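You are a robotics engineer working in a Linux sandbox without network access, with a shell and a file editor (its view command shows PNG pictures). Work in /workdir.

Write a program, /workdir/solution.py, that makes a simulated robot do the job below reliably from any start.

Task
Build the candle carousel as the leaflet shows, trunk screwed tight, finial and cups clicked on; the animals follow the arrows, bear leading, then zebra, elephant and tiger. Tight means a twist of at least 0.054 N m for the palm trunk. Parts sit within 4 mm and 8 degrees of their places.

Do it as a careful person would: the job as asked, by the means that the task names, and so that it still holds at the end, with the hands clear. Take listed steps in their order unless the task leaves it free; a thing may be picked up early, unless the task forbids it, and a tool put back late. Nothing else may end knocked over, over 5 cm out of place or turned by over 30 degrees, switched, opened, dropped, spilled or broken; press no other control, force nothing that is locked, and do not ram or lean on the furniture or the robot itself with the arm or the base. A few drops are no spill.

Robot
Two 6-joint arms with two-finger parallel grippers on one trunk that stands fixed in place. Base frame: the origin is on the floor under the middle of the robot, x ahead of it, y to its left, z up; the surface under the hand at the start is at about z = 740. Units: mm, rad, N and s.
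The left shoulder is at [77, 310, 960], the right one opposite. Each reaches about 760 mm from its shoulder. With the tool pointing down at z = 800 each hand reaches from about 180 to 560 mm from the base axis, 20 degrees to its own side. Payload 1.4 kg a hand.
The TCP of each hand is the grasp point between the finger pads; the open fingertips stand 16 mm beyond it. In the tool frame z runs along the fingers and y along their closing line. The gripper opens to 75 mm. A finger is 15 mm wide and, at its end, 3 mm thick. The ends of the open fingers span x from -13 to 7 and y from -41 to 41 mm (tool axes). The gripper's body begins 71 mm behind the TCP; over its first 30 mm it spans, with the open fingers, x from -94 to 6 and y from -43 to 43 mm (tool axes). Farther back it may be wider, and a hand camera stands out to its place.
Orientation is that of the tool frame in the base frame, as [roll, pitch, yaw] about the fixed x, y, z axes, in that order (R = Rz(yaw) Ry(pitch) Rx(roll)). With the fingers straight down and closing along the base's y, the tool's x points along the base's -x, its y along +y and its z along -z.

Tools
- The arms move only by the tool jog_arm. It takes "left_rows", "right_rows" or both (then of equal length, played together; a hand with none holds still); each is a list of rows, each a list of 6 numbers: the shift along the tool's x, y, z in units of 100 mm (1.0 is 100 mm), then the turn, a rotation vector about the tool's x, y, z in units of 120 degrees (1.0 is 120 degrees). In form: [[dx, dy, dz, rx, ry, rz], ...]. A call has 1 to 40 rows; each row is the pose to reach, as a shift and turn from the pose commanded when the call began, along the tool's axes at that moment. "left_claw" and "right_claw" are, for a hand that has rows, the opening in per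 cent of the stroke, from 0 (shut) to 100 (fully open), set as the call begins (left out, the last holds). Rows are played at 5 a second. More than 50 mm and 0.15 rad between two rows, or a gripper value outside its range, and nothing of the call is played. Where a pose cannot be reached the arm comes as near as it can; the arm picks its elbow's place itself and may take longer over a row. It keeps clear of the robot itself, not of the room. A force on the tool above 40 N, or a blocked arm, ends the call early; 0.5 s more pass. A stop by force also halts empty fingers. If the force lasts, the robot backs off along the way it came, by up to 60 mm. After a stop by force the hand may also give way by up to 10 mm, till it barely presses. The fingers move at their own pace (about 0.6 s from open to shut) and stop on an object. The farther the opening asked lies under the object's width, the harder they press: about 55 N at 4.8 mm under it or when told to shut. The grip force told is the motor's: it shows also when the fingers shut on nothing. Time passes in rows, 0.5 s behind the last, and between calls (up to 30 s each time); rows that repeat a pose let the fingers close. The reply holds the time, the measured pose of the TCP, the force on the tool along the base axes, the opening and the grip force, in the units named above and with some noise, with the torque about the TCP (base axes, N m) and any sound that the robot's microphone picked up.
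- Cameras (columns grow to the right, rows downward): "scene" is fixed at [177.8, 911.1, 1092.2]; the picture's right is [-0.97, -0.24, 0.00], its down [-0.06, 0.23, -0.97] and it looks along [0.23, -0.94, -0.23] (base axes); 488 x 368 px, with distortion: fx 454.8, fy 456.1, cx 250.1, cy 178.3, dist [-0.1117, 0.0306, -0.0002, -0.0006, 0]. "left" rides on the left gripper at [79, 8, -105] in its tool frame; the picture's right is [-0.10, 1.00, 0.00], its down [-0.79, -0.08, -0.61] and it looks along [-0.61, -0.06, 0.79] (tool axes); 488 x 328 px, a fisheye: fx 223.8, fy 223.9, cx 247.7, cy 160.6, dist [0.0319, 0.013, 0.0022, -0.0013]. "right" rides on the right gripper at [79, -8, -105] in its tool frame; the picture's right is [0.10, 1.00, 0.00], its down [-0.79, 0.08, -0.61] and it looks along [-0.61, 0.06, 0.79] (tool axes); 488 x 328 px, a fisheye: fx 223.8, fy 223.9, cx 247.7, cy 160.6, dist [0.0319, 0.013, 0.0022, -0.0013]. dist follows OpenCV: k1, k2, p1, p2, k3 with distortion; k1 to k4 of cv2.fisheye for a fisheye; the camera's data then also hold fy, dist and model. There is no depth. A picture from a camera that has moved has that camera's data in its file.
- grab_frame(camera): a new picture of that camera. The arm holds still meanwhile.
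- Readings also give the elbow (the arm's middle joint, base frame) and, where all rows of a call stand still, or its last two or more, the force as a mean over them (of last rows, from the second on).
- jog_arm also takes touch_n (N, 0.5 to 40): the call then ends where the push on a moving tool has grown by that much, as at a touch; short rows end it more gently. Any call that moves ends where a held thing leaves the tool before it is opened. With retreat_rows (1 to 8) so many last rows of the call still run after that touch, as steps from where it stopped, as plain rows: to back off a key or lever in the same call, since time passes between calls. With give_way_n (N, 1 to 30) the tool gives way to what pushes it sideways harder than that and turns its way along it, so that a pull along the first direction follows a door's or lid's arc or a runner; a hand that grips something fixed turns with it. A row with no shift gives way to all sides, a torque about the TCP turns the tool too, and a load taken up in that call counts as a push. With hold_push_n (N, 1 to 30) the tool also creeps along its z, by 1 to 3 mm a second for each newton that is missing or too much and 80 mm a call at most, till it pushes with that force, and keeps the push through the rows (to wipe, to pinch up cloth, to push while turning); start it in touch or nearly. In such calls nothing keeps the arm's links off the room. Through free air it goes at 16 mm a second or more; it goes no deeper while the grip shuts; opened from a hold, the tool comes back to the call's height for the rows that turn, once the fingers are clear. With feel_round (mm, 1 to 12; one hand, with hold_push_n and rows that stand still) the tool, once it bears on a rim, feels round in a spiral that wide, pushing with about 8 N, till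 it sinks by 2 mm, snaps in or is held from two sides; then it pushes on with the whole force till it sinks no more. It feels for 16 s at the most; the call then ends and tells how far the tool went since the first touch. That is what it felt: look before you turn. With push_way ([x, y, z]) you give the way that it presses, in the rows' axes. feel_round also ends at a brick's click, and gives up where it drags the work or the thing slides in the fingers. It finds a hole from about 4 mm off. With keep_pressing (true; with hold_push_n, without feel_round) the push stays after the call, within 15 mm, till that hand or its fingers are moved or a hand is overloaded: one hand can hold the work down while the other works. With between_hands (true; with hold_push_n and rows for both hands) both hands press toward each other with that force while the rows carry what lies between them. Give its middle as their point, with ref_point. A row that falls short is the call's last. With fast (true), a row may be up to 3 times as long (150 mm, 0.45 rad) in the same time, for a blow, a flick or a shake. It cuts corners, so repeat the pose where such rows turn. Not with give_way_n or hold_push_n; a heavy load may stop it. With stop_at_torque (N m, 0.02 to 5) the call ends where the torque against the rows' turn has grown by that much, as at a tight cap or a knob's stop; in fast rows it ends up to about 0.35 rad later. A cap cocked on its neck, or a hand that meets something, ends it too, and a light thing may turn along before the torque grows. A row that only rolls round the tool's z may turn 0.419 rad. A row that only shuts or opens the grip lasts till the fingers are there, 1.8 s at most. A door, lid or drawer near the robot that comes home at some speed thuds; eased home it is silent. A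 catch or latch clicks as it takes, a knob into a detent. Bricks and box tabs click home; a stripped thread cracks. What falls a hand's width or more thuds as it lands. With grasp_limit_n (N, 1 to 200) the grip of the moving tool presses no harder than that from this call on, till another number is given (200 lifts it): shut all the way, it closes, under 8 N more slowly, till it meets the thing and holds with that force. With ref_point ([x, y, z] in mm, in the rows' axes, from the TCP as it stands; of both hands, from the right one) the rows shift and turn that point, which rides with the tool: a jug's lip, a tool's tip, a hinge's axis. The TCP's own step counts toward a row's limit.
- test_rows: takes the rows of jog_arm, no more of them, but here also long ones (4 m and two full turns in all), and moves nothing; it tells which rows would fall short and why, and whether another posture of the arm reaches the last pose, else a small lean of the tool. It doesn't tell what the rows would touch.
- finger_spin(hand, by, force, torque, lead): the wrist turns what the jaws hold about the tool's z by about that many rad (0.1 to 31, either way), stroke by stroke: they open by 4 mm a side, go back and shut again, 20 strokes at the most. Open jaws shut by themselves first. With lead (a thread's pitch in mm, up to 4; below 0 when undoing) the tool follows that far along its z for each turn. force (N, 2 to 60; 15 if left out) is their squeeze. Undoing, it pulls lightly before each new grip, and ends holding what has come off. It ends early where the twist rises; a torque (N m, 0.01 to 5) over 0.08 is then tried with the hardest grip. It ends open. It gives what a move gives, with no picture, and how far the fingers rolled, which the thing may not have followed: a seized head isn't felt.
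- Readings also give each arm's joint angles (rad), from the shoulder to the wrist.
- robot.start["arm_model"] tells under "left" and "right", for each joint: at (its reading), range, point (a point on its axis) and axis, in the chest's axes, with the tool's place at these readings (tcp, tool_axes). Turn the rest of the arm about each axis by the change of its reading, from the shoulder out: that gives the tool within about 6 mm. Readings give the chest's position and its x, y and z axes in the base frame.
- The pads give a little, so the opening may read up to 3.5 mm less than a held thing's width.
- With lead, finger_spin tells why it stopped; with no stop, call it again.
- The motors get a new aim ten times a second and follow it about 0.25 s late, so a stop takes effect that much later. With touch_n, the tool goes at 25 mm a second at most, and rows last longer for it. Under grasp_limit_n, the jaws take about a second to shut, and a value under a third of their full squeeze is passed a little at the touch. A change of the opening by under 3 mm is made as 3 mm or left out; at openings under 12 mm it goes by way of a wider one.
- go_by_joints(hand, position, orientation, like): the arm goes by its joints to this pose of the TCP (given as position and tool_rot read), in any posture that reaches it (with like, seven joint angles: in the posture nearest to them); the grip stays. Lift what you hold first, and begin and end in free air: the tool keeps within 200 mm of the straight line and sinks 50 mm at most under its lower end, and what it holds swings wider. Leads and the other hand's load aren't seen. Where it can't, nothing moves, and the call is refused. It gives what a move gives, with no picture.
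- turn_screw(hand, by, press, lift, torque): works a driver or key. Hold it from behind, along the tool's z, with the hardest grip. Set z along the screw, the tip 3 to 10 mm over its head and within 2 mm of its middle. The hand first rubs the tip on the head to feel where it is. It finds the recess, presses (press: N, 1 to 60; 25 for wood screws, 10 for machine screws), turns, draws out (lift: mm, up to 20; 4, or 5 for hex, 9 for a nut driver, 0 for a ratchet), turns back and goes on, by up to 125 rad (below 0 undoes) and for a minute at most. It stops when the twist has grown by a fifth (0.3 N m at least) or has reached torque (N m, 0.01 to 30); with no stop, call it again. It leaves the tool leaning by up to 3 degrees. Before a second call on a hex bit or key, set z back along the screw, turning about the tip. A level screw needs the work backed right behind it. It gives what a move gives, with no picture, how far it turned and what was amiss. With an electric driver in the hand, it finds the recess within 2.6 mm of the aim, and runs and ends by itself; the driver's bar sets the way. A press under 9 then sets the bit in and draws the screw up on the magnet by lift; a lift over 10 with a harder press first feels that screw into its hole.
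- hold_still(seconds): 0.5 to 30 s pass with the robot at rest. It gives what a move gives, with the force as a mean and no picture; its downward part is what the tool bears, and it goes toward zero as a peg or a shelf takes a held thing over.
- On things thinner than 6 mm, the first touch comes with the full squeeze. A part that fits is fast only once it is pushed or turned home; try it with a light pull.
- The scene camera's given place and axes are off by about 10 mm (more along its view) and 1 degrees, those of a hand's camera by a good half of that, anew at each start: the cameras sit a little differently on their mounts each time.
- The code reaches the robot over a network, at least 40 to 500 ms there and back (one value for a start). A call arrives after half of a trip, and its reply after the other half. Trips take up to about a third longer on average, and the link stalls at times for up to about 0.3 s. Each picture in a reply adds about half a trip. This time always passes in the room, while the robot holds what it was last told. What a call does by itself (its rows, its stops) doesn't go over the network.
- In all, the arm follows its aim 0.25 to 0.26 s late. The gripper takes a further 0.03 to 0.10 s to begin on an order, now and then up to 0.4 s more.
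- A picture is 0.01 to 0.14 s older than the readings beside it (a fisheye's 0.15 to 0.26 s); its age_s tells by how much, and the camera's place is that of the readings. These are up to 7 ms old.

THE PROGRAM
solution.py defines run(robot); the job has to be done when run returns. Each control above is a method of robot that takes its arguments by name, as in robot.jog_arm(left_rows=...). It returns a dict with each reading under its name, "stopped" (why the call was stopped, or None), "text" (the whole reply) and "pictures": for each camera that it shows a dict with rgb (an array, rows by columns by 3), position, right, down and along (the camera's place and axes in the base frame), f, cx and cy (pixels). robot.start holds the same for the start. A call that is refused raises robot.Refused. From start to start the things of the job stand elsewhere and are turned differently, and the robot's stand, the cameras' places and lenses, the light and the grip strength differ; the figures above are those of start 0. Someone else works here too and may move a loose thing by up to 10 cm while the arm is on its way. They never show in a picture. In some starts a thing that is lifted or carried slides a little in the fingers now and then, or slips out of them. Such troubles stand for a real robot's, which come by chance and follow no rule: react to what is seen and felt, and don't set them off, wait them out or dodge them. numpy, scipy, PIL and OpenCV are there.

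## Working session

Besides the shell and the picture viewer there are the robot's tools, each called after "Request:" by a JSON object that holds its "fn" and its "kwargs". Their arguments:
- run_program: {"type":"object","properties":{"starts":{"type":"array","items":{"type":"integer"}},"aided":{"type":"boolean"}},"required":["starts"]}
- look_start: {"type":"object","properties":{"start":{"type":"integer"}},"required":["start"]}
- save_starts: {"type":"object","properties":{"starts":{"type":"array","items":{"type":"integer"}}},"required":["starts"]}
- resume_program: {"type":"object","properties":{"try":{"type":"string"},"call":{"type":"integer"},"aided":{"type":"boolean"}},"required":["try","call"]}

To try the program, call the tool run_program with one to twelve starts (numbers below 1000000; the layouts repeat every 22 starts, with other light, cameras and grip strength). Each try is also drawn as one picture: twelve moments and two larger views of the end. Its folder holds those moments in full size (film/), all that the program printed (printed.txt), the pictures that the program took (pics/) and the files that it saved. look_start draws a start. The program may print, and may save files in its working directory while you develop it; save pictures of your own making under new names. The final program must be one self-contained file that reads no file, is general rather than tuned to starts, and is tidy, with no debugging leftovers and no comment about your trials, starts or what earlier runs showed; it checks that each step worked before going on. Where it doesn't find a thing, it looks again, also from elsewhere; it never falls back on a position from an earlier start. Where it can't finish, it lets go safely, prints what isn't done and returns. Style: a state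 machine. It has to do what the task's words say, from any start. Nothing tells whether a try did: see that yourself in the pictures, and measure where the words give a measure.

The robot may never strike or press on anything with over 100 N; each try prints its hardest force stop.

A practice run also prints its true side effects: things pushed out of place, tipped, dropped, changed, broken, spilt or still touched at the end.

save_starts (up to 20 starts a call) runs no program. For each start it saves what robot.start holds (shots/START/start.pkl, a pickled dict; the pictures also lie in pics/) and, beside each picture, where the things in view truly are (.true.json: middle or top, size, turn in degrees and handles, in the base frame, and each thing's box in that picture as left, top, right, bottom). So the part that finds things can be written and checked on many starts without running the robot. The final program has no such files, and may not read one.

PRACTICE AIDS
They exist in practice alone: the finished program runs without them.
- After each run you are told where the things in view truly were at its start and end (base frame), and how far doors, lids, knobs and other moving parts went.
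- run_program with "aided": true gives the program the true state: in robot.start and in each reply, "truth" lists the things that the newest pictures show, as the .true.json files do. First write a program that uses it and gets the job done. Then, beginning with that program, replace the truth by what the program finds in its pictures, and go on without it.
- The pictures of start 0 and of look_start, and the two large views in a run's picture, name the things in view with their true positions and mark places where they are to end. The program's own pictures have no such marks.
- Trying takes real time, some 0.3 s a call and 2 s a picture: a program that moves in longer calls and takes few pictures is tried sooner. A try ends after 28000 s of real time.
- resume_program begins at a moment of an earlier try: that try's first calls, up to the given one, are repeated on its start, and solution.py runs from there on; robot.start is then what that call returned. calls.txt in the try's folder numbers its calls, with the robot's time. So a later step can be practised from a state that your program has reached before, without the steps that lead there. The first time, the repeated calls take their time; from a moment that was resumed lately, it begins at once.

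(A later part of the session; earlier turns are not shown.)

Request:
{"fn": "run_program", "kwargs": {"starts": [44,45,46,47,48,49,50,51,52,53,54], "aided": true}}

```text
start 44: the program ran to its end; ended at 81 s after 62 calls; force stops 0; side effects: none; picture: runs/040_start44/film.png
truly, at the start (base frame, mm): carousel base middle [485.0, -131.0, 770.0], turned -91.0 degrees; brass collar middle [389.0, 12.0, 748.0], turned -13.0 degrees; carousel turntable middle [595.0, -342.0, 761.0], turned 123.0 degrees; wooden tiger middle [291.0, 55.0, 758.0], turned 34.0 degrees; wooden elephant middle [369.0, 184.0, 760.0], turned 131.0 degrees; wooden zebra middle [276.0, 190.0, 763.0], turned 2.0 degrees; wooden bear middle [316.0, -58.0, 758.0], turned -130.0 degrees; palm crown middle [322.0, -300.0, 751.0], turned 98.0 degrees; carousel fan middle [428.0, -360.0, 754.0], turned 100.0 degrees; thin red candle middle [389.0, 123.0, 779.0], turned 88.0 degrees; thin red candle middle [439.0, 121.0, 779.0], turned 88.0 degrees; thin red candle middle [489.0, 120.0, 779.0], turned 88.0 degrees; thin red candle middle [539.0, 118.0, 779.0], turned 88.0 degrees; palm trunk middle [592.0, 66.0, 813.0], turned 88.0 degrees; brass finial middle [612.0, -92.0, 750.0], turned 63.0 degrees; candle cup middle [636.0, -19.0, 755.0], turned 72.0 degrees
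truly, at the end (base frame, mm): carousel base middle [485.0, -131.0, 770.0], turned -91.0 degrees; brass collar middle [389.0, 12.0, 748.0], turned -13.0 degrees; carousel turntable middle [595.0, -342.0, 761.0], turned 123.0 degrees; wooden tiger middle [291.0, 55.0, 758.0], turned 34.0 degrees; wooden elephant middle [369.0, 184.0, 760.0], turned 131.0 degrees; wooden zebra middle [276.0, 190.0, 763.0], turned 2.0 degrees; wooden bear middle [316.0, -58.0, 758.0], turned -130.0 degrees; palm crown middle [322.0, -300.0, 751.0], turned 98.0 degrees; carousel fan middle [428.0, -360.0, 754.0], turned 100.0 degrees; thin red candle middle [389.0, 123.0, 779.0], turned 88.0 degrees; thin red candle middle [439.0, 121.0, 779.0], turned 88.0 degrees; thin red candle middle [489.0, 120.0, 779.0], turned 88.0 degrees; thin red candle middle [539.0, 118.0, 779.0], turned 88.0 degrees; palm trunk middle [592.0, 66.0, 813.0], turned 88.0 degrees; brass finial middle [612.0, -92.0, 750.0], turned 63.0 degrees; candle cup middle [636.0, -19.0, 755.0], turned 72.0 degrees
MARK toured 62

start 45: the program ran to its end; ended at 76 s after 62 calls; force stops 0; side effects: none; picture: runs/040_start45/film.png
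truly, at the start (base frame, mm): carousel base middle [533.0, -115.0, 770.0], turned -90.0 degrees; brass collar middle [387.0, -69.0, 748.0], turned 5.0 degrees; carousel turntable middle [649.0, -323.0, 761.0], turned 143.0 degrees; wooden tiger middle [705.0, -144.0, 758.0], turned -90.0 degrees; wooden elephant middle [391.0, -5.0, 760.0], turned 88.0 degrees; wooden zebra middle [366.0, -197.0, 763.0], turned 148.0 degrees; wooden bear middle [372.0, -135.0, 758.0], turned 81.0 degrees; palm crown middle [356.0, -275.0, 751.0], turned 81.0 degrees; carousel fan middle [483.0, -344.0, 754.0], turned 92.0 degrees; thin red candle middle [443.0, 110.0, 779.0], turned 90.0 degrees; thin red candle middle [493.0, 110.0, 779.0], turned 90.0 degrees; thin red candle middle [543.0, 110.0, 779.0], turned 90.0 degrees; thin red candle middle [593.0, 110.0, 779.0], turned 90.0 degrees; palm trunk middle [648.0, 60.0, 813.0], turned 90.0 degrees; brass finial middle [443.0, 177.0, 750.0], turned 121.0 degrees; candle cup middle [744.0, 87.0, 755.0], turned 102.0 degrees
truly, at the end (base frame, mm): carousel base middle [533.0, -115.0, 770.0], turned -90.0 degrees; brass collar middle [387.0, -69.0, 748.0], turned 5.0 degrees; carousel turntable middle [649.0, -323.0, 761.0], turned 143.0 degrees; wooden tiger middle [705.0, -144.0, 758.0], turned -90.0 degrees; wooden elephant middle [391.0, -5.0, 760.0], turned 88.0 degrees; wooden zebra middle [366.0, -197.0, 763.0], turned 148.0 degrees; wooden bear middle [372.0, -135.0, 758.0], turned 81.0 degrees; palm crown middle [356.0, -275.0, 751.0], turned 81.0 degrees; carousel fan middle [483.0, -344.0, 754.0], turned 92.0 degrees; thin red candle middle [443.0, 110.0, 779.0], turned 90.0 degrees; thin red candle middle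 [493.0, 110.0, 779.0], turned 90.0 degrees; thin red candle middle [543.0, 110.0, 779.0], turned 90.0 degrees; thin red candle middle [593.0, 110.0, 779.0], turned 90.0 degrees; palm trunk middle [648.0, 60.0, 813.0], turned 90.0 degrees; brass finial middle [443.0, 177.0, 750.0], turned 121.0 degrees; candle cup middle [744.0, 87.0, 755.0], turned 102.0 degrees
MARK toured 62

start 46: the program ran to its end; ended at 86 s after 62 calls; force stops 0; side effects: none; picture: runs/040_start46/film.png
truly, at the start (base frame, mm): carousel base middle [524.0, -205.0, 770.0], turned -91.0 degrees; brass collar middle [446.0, -347.0, 748.0], turned -161.0 degrees; carousel turntable middle [586.0, -382.0, 761.0], turned 99.0 degrees; wooden tiger middle [307.0, -84.0, 758.0], turned -169.0 degrees; wooden elephant middle [371.0, 100.0, 760.0], turned -180.0 degrees; wooden zebra middle [331.0, -252.0, 763.0], turned 70.0 degrees; wooden bear middle [572.0, 93.0, 758.0], turned 107.0 degrees; palm crown middle [346.0, -344.0, 751.0], turned 108.0 degrees; carousel fan middle [406.0, -462.0, 754.0], turned 91.0 degrees; thin red candle middle [393.0, 10.0, 779.0], turned 90.0 degrees; thin red candle middle [443.0, 10.0, 779.0], turned 90.0 degrees; thin red candle middle [493.0, 10.0, 779.0], turned 90.0 degrees; thin red candle middle [543.0, 10.0, 779.0], turned 90.0 degrees; palm trunk middle [598.0, -40.0, 813.0], turned 90.0 degrees; brass finial middle [679.0, 58.0, 750.0], turned 130.0 degrees; candle cup middle [358.0, -17.0, 757.0], turned 1.0 degrees
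truly, at the end (base frame, mm): carousel base middle [524.0, -205.0, 770.0], turned -91.0 degrees; brass collar middle [446.0, -347.0, 748.0], turned -161.0 degrees; carousel turntable middle [586.0, -382.0, 761.0], turned 99.0 degrees; wooden tiger middle [307.0, -84.0, 758.0], turned -169.0 degrees; wooden elephant middle [371.0, 100.0, 760.0], turned -180.0 degrees; wooden zebra middle [331.0, -252.0, 763.0], turned 70.0 degrees; wooden bear middle [572.0, 93.0, 758.0], turned 107.0 degrees; palm crown middle [346.0, -344.0, 751.0], turned 108.0 degrees; carousel fan middle [406.0, -462.0, 754.0], turned 91.0 degrees; thin red candle middle [393.0, 10.0, 779.0], turned 90.0 degrees; thin red candle middle [443.0, 10.0, 779.0], turned 90.0 degrees; thin red candle middle [493.0, 10.0, 779.0], turned 90.0 degrees; thin red candle middle [543.0, 10.0, 779.0], turned 90.0 degrees; palm trunk middle [598.0, -40.0, 813.0], turned 90.0 degrees; brass finial middle [679.0, 58.0, 750.0], turned 130.0 degrees; candle cup middle [358.0, -17.0, 757.0], turned 1.0 degrees
MARK toured 62

start 47: the program ran to its end; ended at 77 s after 62 calls; force stops 0; side effects: none; picture: runs/040_start47/film.png
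truly, at the start (base frame, mm): carousel base middle [562.0, -134.0, 770.0], turned -179.0 degrees; brass collar middle [350.0, -154.0, 748.0], turned 176.0 degrees; carousel turntable middle [627.0, -386.0, 761.0], turned -66.0 degrees; wooden tiger middle [438.0, 146.0, 758.0], turned 133.0 degrees; wooden elephant middle [342.0, 52.0, 760.0], turned -77.0 degrees; wooden zebra middle [423.0, -130.0, 763.0], turned 58.0 degrees; wooden bear middle [399.0, -275.0, 758.0], turned 110.0 degrees; palm crown middle [346.0, -383.0, 751.0], turned -70.0 degrees; carousel fan middle [478.0, -410.0, 754.0], turned 100.0 degrees; thin red candle middle [443.0, 60.0, 779.0], turned 90.0 degrees; thin red candle middle [493.0, 60.0, 779.0], turned 90.0 degrees; thin red candle middle [543.0, 60.0, 779.0], turned 90.0 degrees; thin red candle middle [593.0, 60.0, 779.0], turned 90.0 degrees; palm trunk middle [648.0, 10.0, 813.0], turned 90.0 degrees; brass finial middle [659.0, 106.0, 750.0], turned -18.0 degrees; candle cup middle [384.0, -41.0, 755.0], turned -65.0 degrees
truly, at the end (base frame, mm): carousel base middle [562.0, -134.0, 770.0], turned -179.0 degrees; brass collar middle [350.0, -154.0, 748.0], turned 176.0 degrees; carousel turntable middle [627.0, -386.0, 761.0], turned -66.0 degrees; wooden tiger middle [438.0, 146.0, 758.0], turned 133.0 degrees; wooden elephant middle [342.0, 52.0, 760.0], turned -77.0 degrees; wooden zebra middle [423.0, -130.0, 763.0], turned 58.0 degrees; wooden bear middle [399.0, -275.0, 758.0], turned 110.0 degrees; palm crown middle [346.0, -383.0, 751.0], turned -70.0 degrees; carousel fan middle [478.0, -410.0, 754.0], turned 100.0 degrees; thin red candle middle [443.0, 60.0, 779.0], turned 90.0 degrees; thin red candle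 middle [493.0, 60.0, 779.0], turned 90.0 degrees; thin red candle middle [543.0, 60.0, 779.0], turned 90.0 degrees; thin red candle middle [593.0, 60.0, 779.0], turned 90.0 degrees; palm trunk middle [648.0, 10.0, 813.0], turned 90.0 degrees; brass finial middle [659.0, 106.0, 750.0], turned -18.0 degrees; candle cup middle [384.0, -41.0, 755.0], turned -65.0 degrees
MARK toured 62

start 48: the program ran to its end; ended at 90 s after 62 calls; force stops 0; side effects: none; picture: runs/040_start48/film.png
truly, at the start (base frame, mm): carousel base middle [573.0, -123.0, 770.0], turned -89.0 degrees; brass collar middle [556.0, -255.0, 748.0], turned -131.0 degrees; carousel turntable middle [686.0, -362.0, 761.0], turned -77.0 degrees; wooden tiger middle [454.0, 182.0, 758.0], turned 82.0 degrees; wooden elephant middle [385.0, -14.0, 760.0], turned -113.0 degrees; wooden zebra middle [420.0, -338.0, 763.0], turned 133.0 degrees; wooden bear middle [384.0, 103.0, 758.0], turned -11.0 degrees; palm crown middle [421.0, -227.0, 751.0], turned -97.0 degrees; carousel fan middle [530.0, -362.0, 754.0], turned 95.0 degrees; thin red candle middle [451.0, 117.0, 779.0], turned 86.0 degrees; thin red candle middle [501.0, 113.0, 779.0], turned 86.0 degrees; thin red candle middle [551.0, 110.0, 779.0], turned 86.0 degrees; thin red candle middle [601.0, 106.0, 779.0], turned 86.0 degrees; palm trunk middle [652.0, 52.0, 813.0], turned 86.0 degrees; brass finial middle [728.0, -174.0, 750.0], turned -75.0 degrees; candle cup middle [375.0, -76.0, 755.0], turned 101.0 degrees
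truly, at the end (base frame, mm): carousel base middle [573.0, -123.0, 770.0], turned -89.0 degrees; brass collar middle [556.0, -255.0, 748.0], turned -131.0 degrees; carousel turntable middle [686.0, -362.0, 761.0], turned -77.0 degrees; wooden tiger middle [454.0, 182.0, 758.0], turned 82.0 degrees; wooden elephant middle [385.0, -14.0, 760.0], turned -113.0 degrees; wooden zebra middle [420.0, -338.0, 763.0], turned 133.0 degrees; wooden bear middle [384.0, 103.0, 758.0], turned -11.0 degrees; palm crown middle [421.0, -227.0, 751.0], turned -97.0 degrees; carousel fan middle [530.0, -362.0, 754.0], turned 95.0 degrees; thin red candle middle [451.0, 117.0, 779.0], turned 86.0 degrees; thin red candle middle [501.0, 113.0, 779.0], turned 86.0 degrees; thin red candle middle [551.0, 110.0, 779.0], turned 86.0 degrees; thin red candle middle [601.0, 106.0, 779.0], turned 86.0 degrees; palm trunk middle [652.0, 52.0, 813.0], turned 86.0 degrees; brass finial middle [728.0, -174.0, 750.0], turned -75.0 degrees; candle cup middle [375.0, -76.0, 755.0], turned 101.0 degrees
MARK toured 62

start 49: the program ran to its end; ended at 78 s after 62 calls; force stops 0; side effects: none; picture: runs/040_start49/film.png
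truly, at the start (base frame, mm): carousel base middle [533.0, -115.0, 770.0], turned -90.0 degrees; brass collar middle [330.0, -66.0, 748.0], turned 66.0 degrees; carousel turntable middle [639.0, -297.0, 761.0], turned -78.0 degrees; wooden tiger middle [393.0, -49.0, 758.0], turned 99.0 degrees; wooden elephant middle [348.0, 158.0, 760.0], turned -55.0 degrees; wooden zebra middle [321.0, 30.0, 763.0], turned 88.0 degrees; wooden bear middle [388.0, -145.0, 758.0], turned 34.0 degrees; palm crown middle [376.0, -209.0, 751.0], turned -180.0 degrees; carousel fan middle [489.0, -347.0, 754.0], turned 93.0 degrees; thin red candle middle [443.0, 110.0, 779.0], turned 90.0 degrees; thin red candle middle [493.0, 110.0, 779.0], turned 90.0 degrees; thin red candle middle [543.0, 110.0, 779.0], turned 90.0 degrees; thin red candle middle [593.0, 110.0, 779.0], turned 90.0 degrees; palm trunk middle [648.0, 60.0, 813.0], turned 90.0 degrees; brass finial middle [542.0, 21.0, 750.0], turned 170.0 degrees; candle cup middle [442.0, 192.0, 755.0], turned -74.0 degrees
truly, at the end (base frame, mm): carousel base middle [533.0, -115.0, 770.0], turned -90.0 degrees; brass collar middle [330.0, -66.0, 748.0], turned 66.0 degrees; carousel turntable middle [639.0, -297.0, 761.0], turned -78.0 degrees; wooden tiger middle [393.0, -49.0, 758.0], turned 99.0 degrees; wooden elephant middle [348.0, 158.0, 760.0], turned -55.0 degrees; wooden zebra middle [321.0, 30.0, 763.0], turned 88.0 degrees; wooden bear middle [388.0, -145.0, 758.0], turned 34.0 degrees; palm crown middle [376.0, -209.0, 751.0], turned -180.0 degrees; carousel fan middle [489.0, -347.0, 754.0], turned 93.0 degrees; thin red candle middle [443.0, 110.0, 779.0], turned 90.0 degrees; thin red candle middle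 [493.0, 110.0, 779.0], turned 90.0 degrees; thin red candle middle [543.0, 110.0, 779.0], turned 90.0 degrees; thin red candle middle [593.0, 110.0, 779.0], turned 90.0 degrees; palm trunk middle [648.0, 60.0, 813.0], turned 90.0 degrees; brass finial middle [542.0, 21.0, 750.0], turned 170.0 degrees; candle cup middle [442.0, 192.0, 755.0], turned -74.0 degrees
MARK toured 62

start 50: the program ran to its end; ended at 79 s after 62 calls; force stops 0; side effects: none; picture: runs/040_start50/film.png
truly, at the start (base frame, mm): carousel base middle [483.0, -115.0, 770.0], turned -90.0 degrees; brass collar middle [349.0, -45.0, 748.0], turned -84.0 degrees; carousel turntable middle [570.0, -316.0, 761.0], turned -75.0 degrees; wooden tiger middle [500.0, 192.0, 758.0], turned -96.0 degrees; wooden elephant middle [296.0, -66.0, 760.0], turned 102.0 degrees; wooden zebra middle [299.0, -418.0, 763.0], turned 20.0 degrees; wooden bear middle [307.0, 75.0, 758.0], turned -154.0 degrees; palm crown middle [309.0, -167.0, 751.0], turned -123.0 degrees; carousel fan middle [423.0, -355.0, 754.0], turned 105.0 degrees; thin red candle middle [381.0, 110.0, 779.0], turned 91.0 degrees; thin red candle middle [431.0, 110.0, 779.0], turned 91.0 degrees; thin red candle middle [481.0, 111.0, 779.0], turned 91.0 degrees; thin red candle middle [531.0, 112.0, 779.0], turned 91.0 degrees; palm trunk middle [586.0, 62.0, 813.0], turned 91.0 degrees; brass finial middle [554.0, 50.0, 768.0], turned 82.0 degrees; candle cup middle [271.0, 14.0, 755.0], turned 96.0 degrees
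truly, at the end (base frame, mm): carousel base middle [483.0, -115.0, 770.0], turned -90.0 degrees; brass collar middle [349.0, -45.0, 748.0], turned -84.0 degrees; carousel turntable middle [570.0, -316.0, 761.0], turned -75.0 degrees; wooden tiger middle [500.0, 192.0, 758.0], turned -96.0 degrees; wooden elephant middle [296.0, -66.0, 760.0], turned 102.0 degrees; wooden zebra middle [299.0, -418.0, 763.0], turned 20.0 degrees; wooden bear middle [307.0, 75.0, 758.0], turned -154.0 degrees; palm crown middle [309.0, -167.0, 751.0], turned -123.0 degrees; carousel fan middle [423.0, -355.0, 754.0], turned 105.0 degrees; thin red candle middle [381.0, 110.0, 779.0], turned 91.0 degrees; thin red candle middle [431.0, 110.0, 779.0], turned 91.0 degrees; thin red candle middle [481.0, 111.0, 779.0], turned 91.0 degrees; thin red candle middle [531.0, 112.0, 779.0], turned 91.0 degrees; palm trunk middle [586.0, 62.0, 813.0], turned 91.0 degrees; brass finial middle [554.0, 50.0, 768.0], turned 82.0 degrees; candle cup middle [271.0, 14.0, 755.0], turned 96.0 degrees
MARK toured 62

start 51: the program ran to its end; ended at 94 s after 62 calls; force stops 0; side effects: none; picture: runs/040_start51/film.png
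truly, at the start (base frame, mm): carousel base middle [461.0, -80.0, 770.0], turned -88.0 degrees; brass collar middle [605.0, -174.0, 748.0], turned -50.0 degrees; carousel turntable middle [572.0, -299.0, 761.0], turned -71.0 degrees; wooden tiger middle [296.0, -366.0, 758.0], turned -29.0 degrees; wooden elephant middle [292.0, 167.0, 760.0], turned 45.0 degrees; wooden zebra middle [388.0, -234.0, 763.0], turned 5.0 degrees; wooden bear middle [305.0, 41.0, 758.0], turned 84.0 degrees; palm crown middle [291.0, -158.0, 751.0], turned 122.0 degrees; carousel fan middle [423.0, -350.0, 754.0], turned 93.0 degrees; thin red candle middle [393.0, 110.0, 779.0], turned 90.0 degrees; thin red candle middle [443.0, 110.0, 779.0], turned 90.0 degrees; thin red candle middle [493.0, 110.0, 779.0], turned 90.0 degrees; thin red candle middle [543.0, 110.0, 779.0], turned 90.0 degrees; palm trunk middle [598.0, 60.0, 813.0], turned 90.0 degrees; brass finial middle [606.0, -49.0, 750.0], turned 92.0 degrees; candle cup middle [393.0, 60.0, 763.0], turned 90.0 degrees
truly, at the end (base frame, mm): carousel base middle [461.0, -80.0, 770.0], turned -88.0 degrees; brass collar middle [605.0, -174.0, 748.0], turned -50.0 degrees; carousel turntable middle [572.0, -299.0, 761.0], turned -71.0 degrees; wooden tiger middle [296.0, -366.0, 758.0], turned -29.0 degrees; wooden elephant middle [292.0, 167.0, 760.0], turned 45.0 degrees; wooden zebra middle [388.0, -234.0, 763.0], turned 5.0 degrees; wooden bear middle [305.0, 41.0, 758.0], turned 84.0 degrees; palm crown middle [291.0, -158.0, 751.0], turned 122.0 degrees; carousel fan middle [423.0, -350.0, 754.0], turned 93.0 degrees; thin red candle middle [393.0, 110.0, 779.0], turned 90.0 degrees; thin red candle middle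 [443.0, 110.0, 779.0], turned 90.0 degrees; thin red candle middle [493.0, 110.0, 779.0], turned 90.0 degrees; thin red candle middle [543.0, 110.0, 779.0], turned 90.0 degrees; palm trunk middle [598.0, 60.0, 813.0], turned 90.0 degrees; brass finial middle [606.0, -49.0, 750.0], turned 92.0 degrees; candle cup middle [393.0, 60.0, 763.0], turned 90.0 degrees
MARK toured 62

start 52: the program ran to its end; ended at 72 s after 62 calls; force stops 0; side effects: none; picture: runs/040_start52/film.png
truly, at the start (base frame, mm): carousel base middle [433.0, -115.0, 770.0], turned -90.0 degrees; brass collar middle [294.0, -89.0, 748.0], turned 34.0 degrees; carousel turntable middle [532.0, -309.0, 761.0], turned -76.0 degrees; wooden tiger middle [291.0, 67.0, 758.0], turned 83.0 degrees; wooden elephant middle [614.0, 178.0, 760.0], turned 120.0 degrees; wooden zebra middle [239.0, 199.0, 763.0], turned -63.0 degrees; wooden bear middle [518.0, 172.0, 758.0], turned -119.0 degrees; palm crown middle [271.0, -259.0, 751.0], turned 110.0 degrees; carousel fan middle [362.0, -360.0, 754.0], turned 94.0 degrees; thin red candle middle [345.0, 107.0, 779.0], turned 92.0 degrees; thin red candle middle [395.0, 109.0, 779.0], turned 92.0 degrees; thin red candle middle [445.0, 110.0, 779.0], turned 92.0 degrees; thin red candle middle [495.0, 112.0, 779.0], turned 92.0 degrees; palm trunk middle [551.0, 64.0, 813.0], turned 92.0 degrees; brass finial middle [279.0, -27.0, 750.0], turned -153.0 degrees; candle cup middle [724.0, 111.0, 755.0], turned 60.0 degrees
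truly, at the end (base frame, mm): carousel base middle [433.0, -115.0, 770.0], turned -90.0 degrees; brass collar middle [294.0, -89.0, 748.0], turned 34.0 degrees; carousel turntable middle [532.0, -309.0, 761.0], turned -76.0 degrees; wooden tiger middle [291.0, 67.0, 758.0], turned 83.0 degrees; wooden elephant middle [614.0, 178.0, 760.0], turned 120.0 degrees; wooden zebra middle [239.0, 199.0, 763.0], turned -63.0 degrees; wooden bear middle [518.0, 172.0, 758.0], turned -119.0 degrees; palm crown middle [271.0, -259.0, 751.0], turned 110.0 degrees; carousel fan middle [362.0, -360.0, 754.0], turned 94.0 degrees; thin red candle middle [345.0, 107.0, 779.0], turned 92.0 degrees; thin red candle middle [395.0, 109.0, 779.0], turned 92.0 degrees; thin red candle middle [445.0, 110.0, 779.0], turned 92.0 degrees; thin red candle middle [495.0, 112.0, 779.0], turned 92.0 degrees; palm trunk middle [551.0, 64.0, 813.0], turned 92.0 degrees; brass finial middle [279.0, -27.0, 750.0], turned -153.0 degrees; candle cup middle [724.0, 111.0, 755.0], turned 60.0 degrees
MARK toured 62

start 53: the program ran to its end; ended at 80 s after 62 calls; force stops 0; side effects: none; picture: runs/040_start53/film.png
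truly, at the start (base frame, mm): carousel base middle [533.0, -165.0, 770.0], turned -90.0 degrees; brass collar middle [664.0, -122.0, 748.0], turned -54.0 degrees; carousel turntable middle [638.0, -370.0, 761.0], turned -100.0 degrees; wooden tiger middle [353.0, -391.0, 758.0], turned 90.0 degrees; wooden elephant middle [353.0, -122.0, 760.0], turned 122.0 degrees; wooden zebra middle [443.0, 94.0, 763.0], turned 65.0 degrees; wooden bear middle [454.0, 151.0, 758.0], turned 20.0 degrees; palm crown middle [371.0, -256.0, 751.0], turned -151.0 degrees; carousel fan middle [472.0, -437.0, 754.0], turned 175.0 degrees; thin red candle middle [412.0, 21.0, 779.0], turned 93.0 degrees; thin red candle middle [462.0, 24.0, 779.0], turned 93.0 degrees; thin red candle middle [512.0, 27.0, 779.0], turned 93.0 degrees; thin red candle middle [562.0, 30.0, 779.0], turned 93.0 degrees; palm trunk middle [619.0, -16.0, 813.0], turned 93.0 degrees; brass finial middle [613.0, 148.0, 750.0], turned 43.0 degrees; candle cup middle [572.0, 91.0, 755.0], turned 157.0 degrees
truly, at the end (base frame, mm): carousel base middle [533.0, -165.0, 770.0], turned -90.0 degrees; brass collar middle [664.0, -122.0, 748.0], turned -54.0 degrees; carousel turntable middle [638.0, -370.0, 761.0], turned -100.0 degrees; wooden tiger middle [353.0, -391.0, 758.0], turned 90.0 degrees; wooden elephant middle [353.0, -122.0, 760.0], turned 122.0 degrees; wooden zebra middle [443.0, 94.0, 763.0], turned 65.0 degrees; wooden bear middle [454.0, 151.0, 758.0], turned 20.0 degrees; palm crown middle [371.0, -256.0, 751.0], turned -151.0 degrees; carousel fan middle [472.0, -437.0, 754.0], turned 175.0 degrees; thin red candle middle [412.0, 21.0, 779.0], turned 93.0 degrees; thin red candle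 middle [462.0, 24.0, 779.0], turned 93.0 degrees; thin red candle middle [512.0, 27.0, 779.0], turned 93.0 degrees; thin red candle middle [562.0, 30.0, 779.0], turned 93.0 degrees; palm trunk middle [619.0, -16.0, 813.0], turned 93.0 degrees; brass finial middle [613.0, 148.0, 750.0], turned 43.0 degrees; candle cup middle [572.0, 91.0, 755.0], turned 157.0 degrees
MARK toured 62

start 54: the program ran to its end; ended at 83 s after 62 calls; force stops 0; side effects: none; picture: runs/040_start54/film.png
truly, at the start (base frame, mm): carousel base middle [433.0, -115.0, 770.0], turned -90.0 degrees; brass collar middle [355.0, -245.0, 748.0], turned 118.0 degrees; carousel turntable middle [556.0, -384.0, 761.0], turned 95.0 degrees; wooden tiger middle [368.0, 178.0, 758.0], turned 9.0 degrees; wooden elephant middle [629.0, 182.0, 760.0], turned 52.0 degrees; wooden zebra middle [260.0, -157.0, 763.0], turned 68.0 degrees; wooden bear middle [292.0, -47.0, 758.0], turned -60.0 degrees; palm crown middle [284.0, -294.0, 751.0], turned 97.0 degrees; carousel fan middle [407.0, -352.0, 754.0], turned 95.0 degrees; thin red candle middle [318.0, 106.0, 779.0], turned 84.0 degrees; thin red candle middle [368.0, 101.0, 779.0], turned 84.0 degrees; thin red candle middle [417.0, 96.0, 779.0], turned 84.0 degrees; thin red candle middle [467.0, 91.0, 779.0], turned 84.0 degrees; palm trunk middle [517.0, 36.0, 813.0], turned 84.0 degrees; brass finial middle [492.0, 175.0, 750.0], turned 9.0 degrees; candle cup middle [603.0, 104.0, 755.0], turned -146.0 degrees
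truly, at the end (base frame, mm): carousel base middle [433.0, -115.0, 770.0], turned -90.0 degrees; brass collar middle [355.0, -245.0, 748.0], turned 118.0 degrees; carousel turntable middle [556.0, -384.0, 761.0], turned 95.0 degrees; wooden tiger middle [368.0, 178.0, 758.0], turned 9.0 degrees; wooden elephant middle [629.0, 182.0, 760.0], turned 52.0 degrees; wooden zebra middle [260.0, -157.0, 763.0], turned 68.0 degrees; wooden bear middle [292.0, -47.0, 758.0], turned -60.0 degrees; palm crown middle [284.0, -294.0, 751.0], turned 97.0 degrees; carousel fan middle [407.0, -352.0, 754.0], turned 95.0 degrees; thin red candle middle [318.0, 106.0, 779.0], turned 84.0 degrees; thin red candle middle [368.0, 101.0, 779.0], turned 84.0 degrees; thin red candle middle [417.0, 96.0, 779.0], turned 84.0 degrees; thin red candle middle [467.0, 91.0, 779.0], turned 84.0 degrees; palm trunk middle [517.0, 36.0, 813.0], turned 84.0 degrees; brass finial middle [492.0, 175.0, 750.0], turned 9.0 degrees; candle cup middle [603.0, 104.0, 755.0], turned -146.0 degrees
MARK toured 62
```

```bash
cd /workdir && ls && ls src && wc -l src/*.py && cat mk.sh
```

```text
__pycache__
an1.py
an2.py
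an3.py
ba.py
base_x.py
cal0.py
f1.py
f2.py
f3.py
fitm.py
g1.py
g10.py
g11.py
g12.py
g13.py
g14.py
g15.py
g16.py
g2.py
g3.py
g4.py
g5.py
g6.py
g7.py
g8.py
g9.py
geo.py
k1.pkl
k1.py
k2.py
kin.py
lib.py
m1.py
m2.py
m3.py
m4.py
m5.py
m6.py
m7.py
m8.py
m9.py
mk.sh
pics
plot.py
prof.py
runs
shots
solution.py
src
src_old1
start0
tab.py
up.py
v
viz.py
a_kin.py
b_cam.py
c_cal.py
d_parts.py
e_fit.py
f_arm.py
g_room.py
h_plan.py
k_hand.py
x_arm.py
x_col.py
x_e10.py
x_e11.py
x_e12.py
x_e13.py
x_e14.py
x_e15.py
x_e16.py
x_e17.py
x_e18.py
x_e19.py
x_e20.py
x_e21.py
x_e22.py
x_e23.py
x_e24.py
x_e25.py
x_e26.py
x_e27.py
x_e28.py
x_e29.py
x_e3.py
x_e30.py
x_e31.py
x_e4.py
x_e5.py
x_e6.py
x_e7.py
x_e8.py
x_e9.py
   134 src/a_kin.py
   127 src/b_cam.py
   137 src/c_cal.py
   203 src/d_parts.py
   151 src/e_fit.py
   139 src/f_arm.py
   148 src/g_room.py
   120 src/h_plan.py
   147 src/k_hand.py
    55 src/x_arm.py
    79 src/x_col.py
    13 src/x_e10.py
    17 src/x_e11.py
    15 src/x_e12.py
    11 src/x_e13.py
    11 src/x_e14.py
    15 src/x_e15.py
    13 src/x_e16.py
    14 src/x_e17.py
    15 src/x_e18.py
     8 src/x_e19.py
    25 src/x_e20.py
    12 src/x_e21.py
    10 src/x_e22.py
    17 src/x_e23.py
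    15 src/x_e24.py
    18 src/x_e25.py
    18 src/x_e26.py
    16 src/x_e27.py
    17 src/x_e28.py
    17 src/x_e29.py
    26 src/x_e3.py
    20 src/x_e30.py
    13 src/x_e31.py
    22 src/x_e4.py
     7 src/x_e5.py
    37 src/x_e6.py
     8 src/x_e7.py
    10 src/x_e8.py
    12 src/x_e9.py
  1892 total
#!/bin/bash
cd /workdir; cat src/[a-w]_*.py src/x_arm.py src/$1.py > solution.py; python3 -m py_compile solution.py && echo built
```

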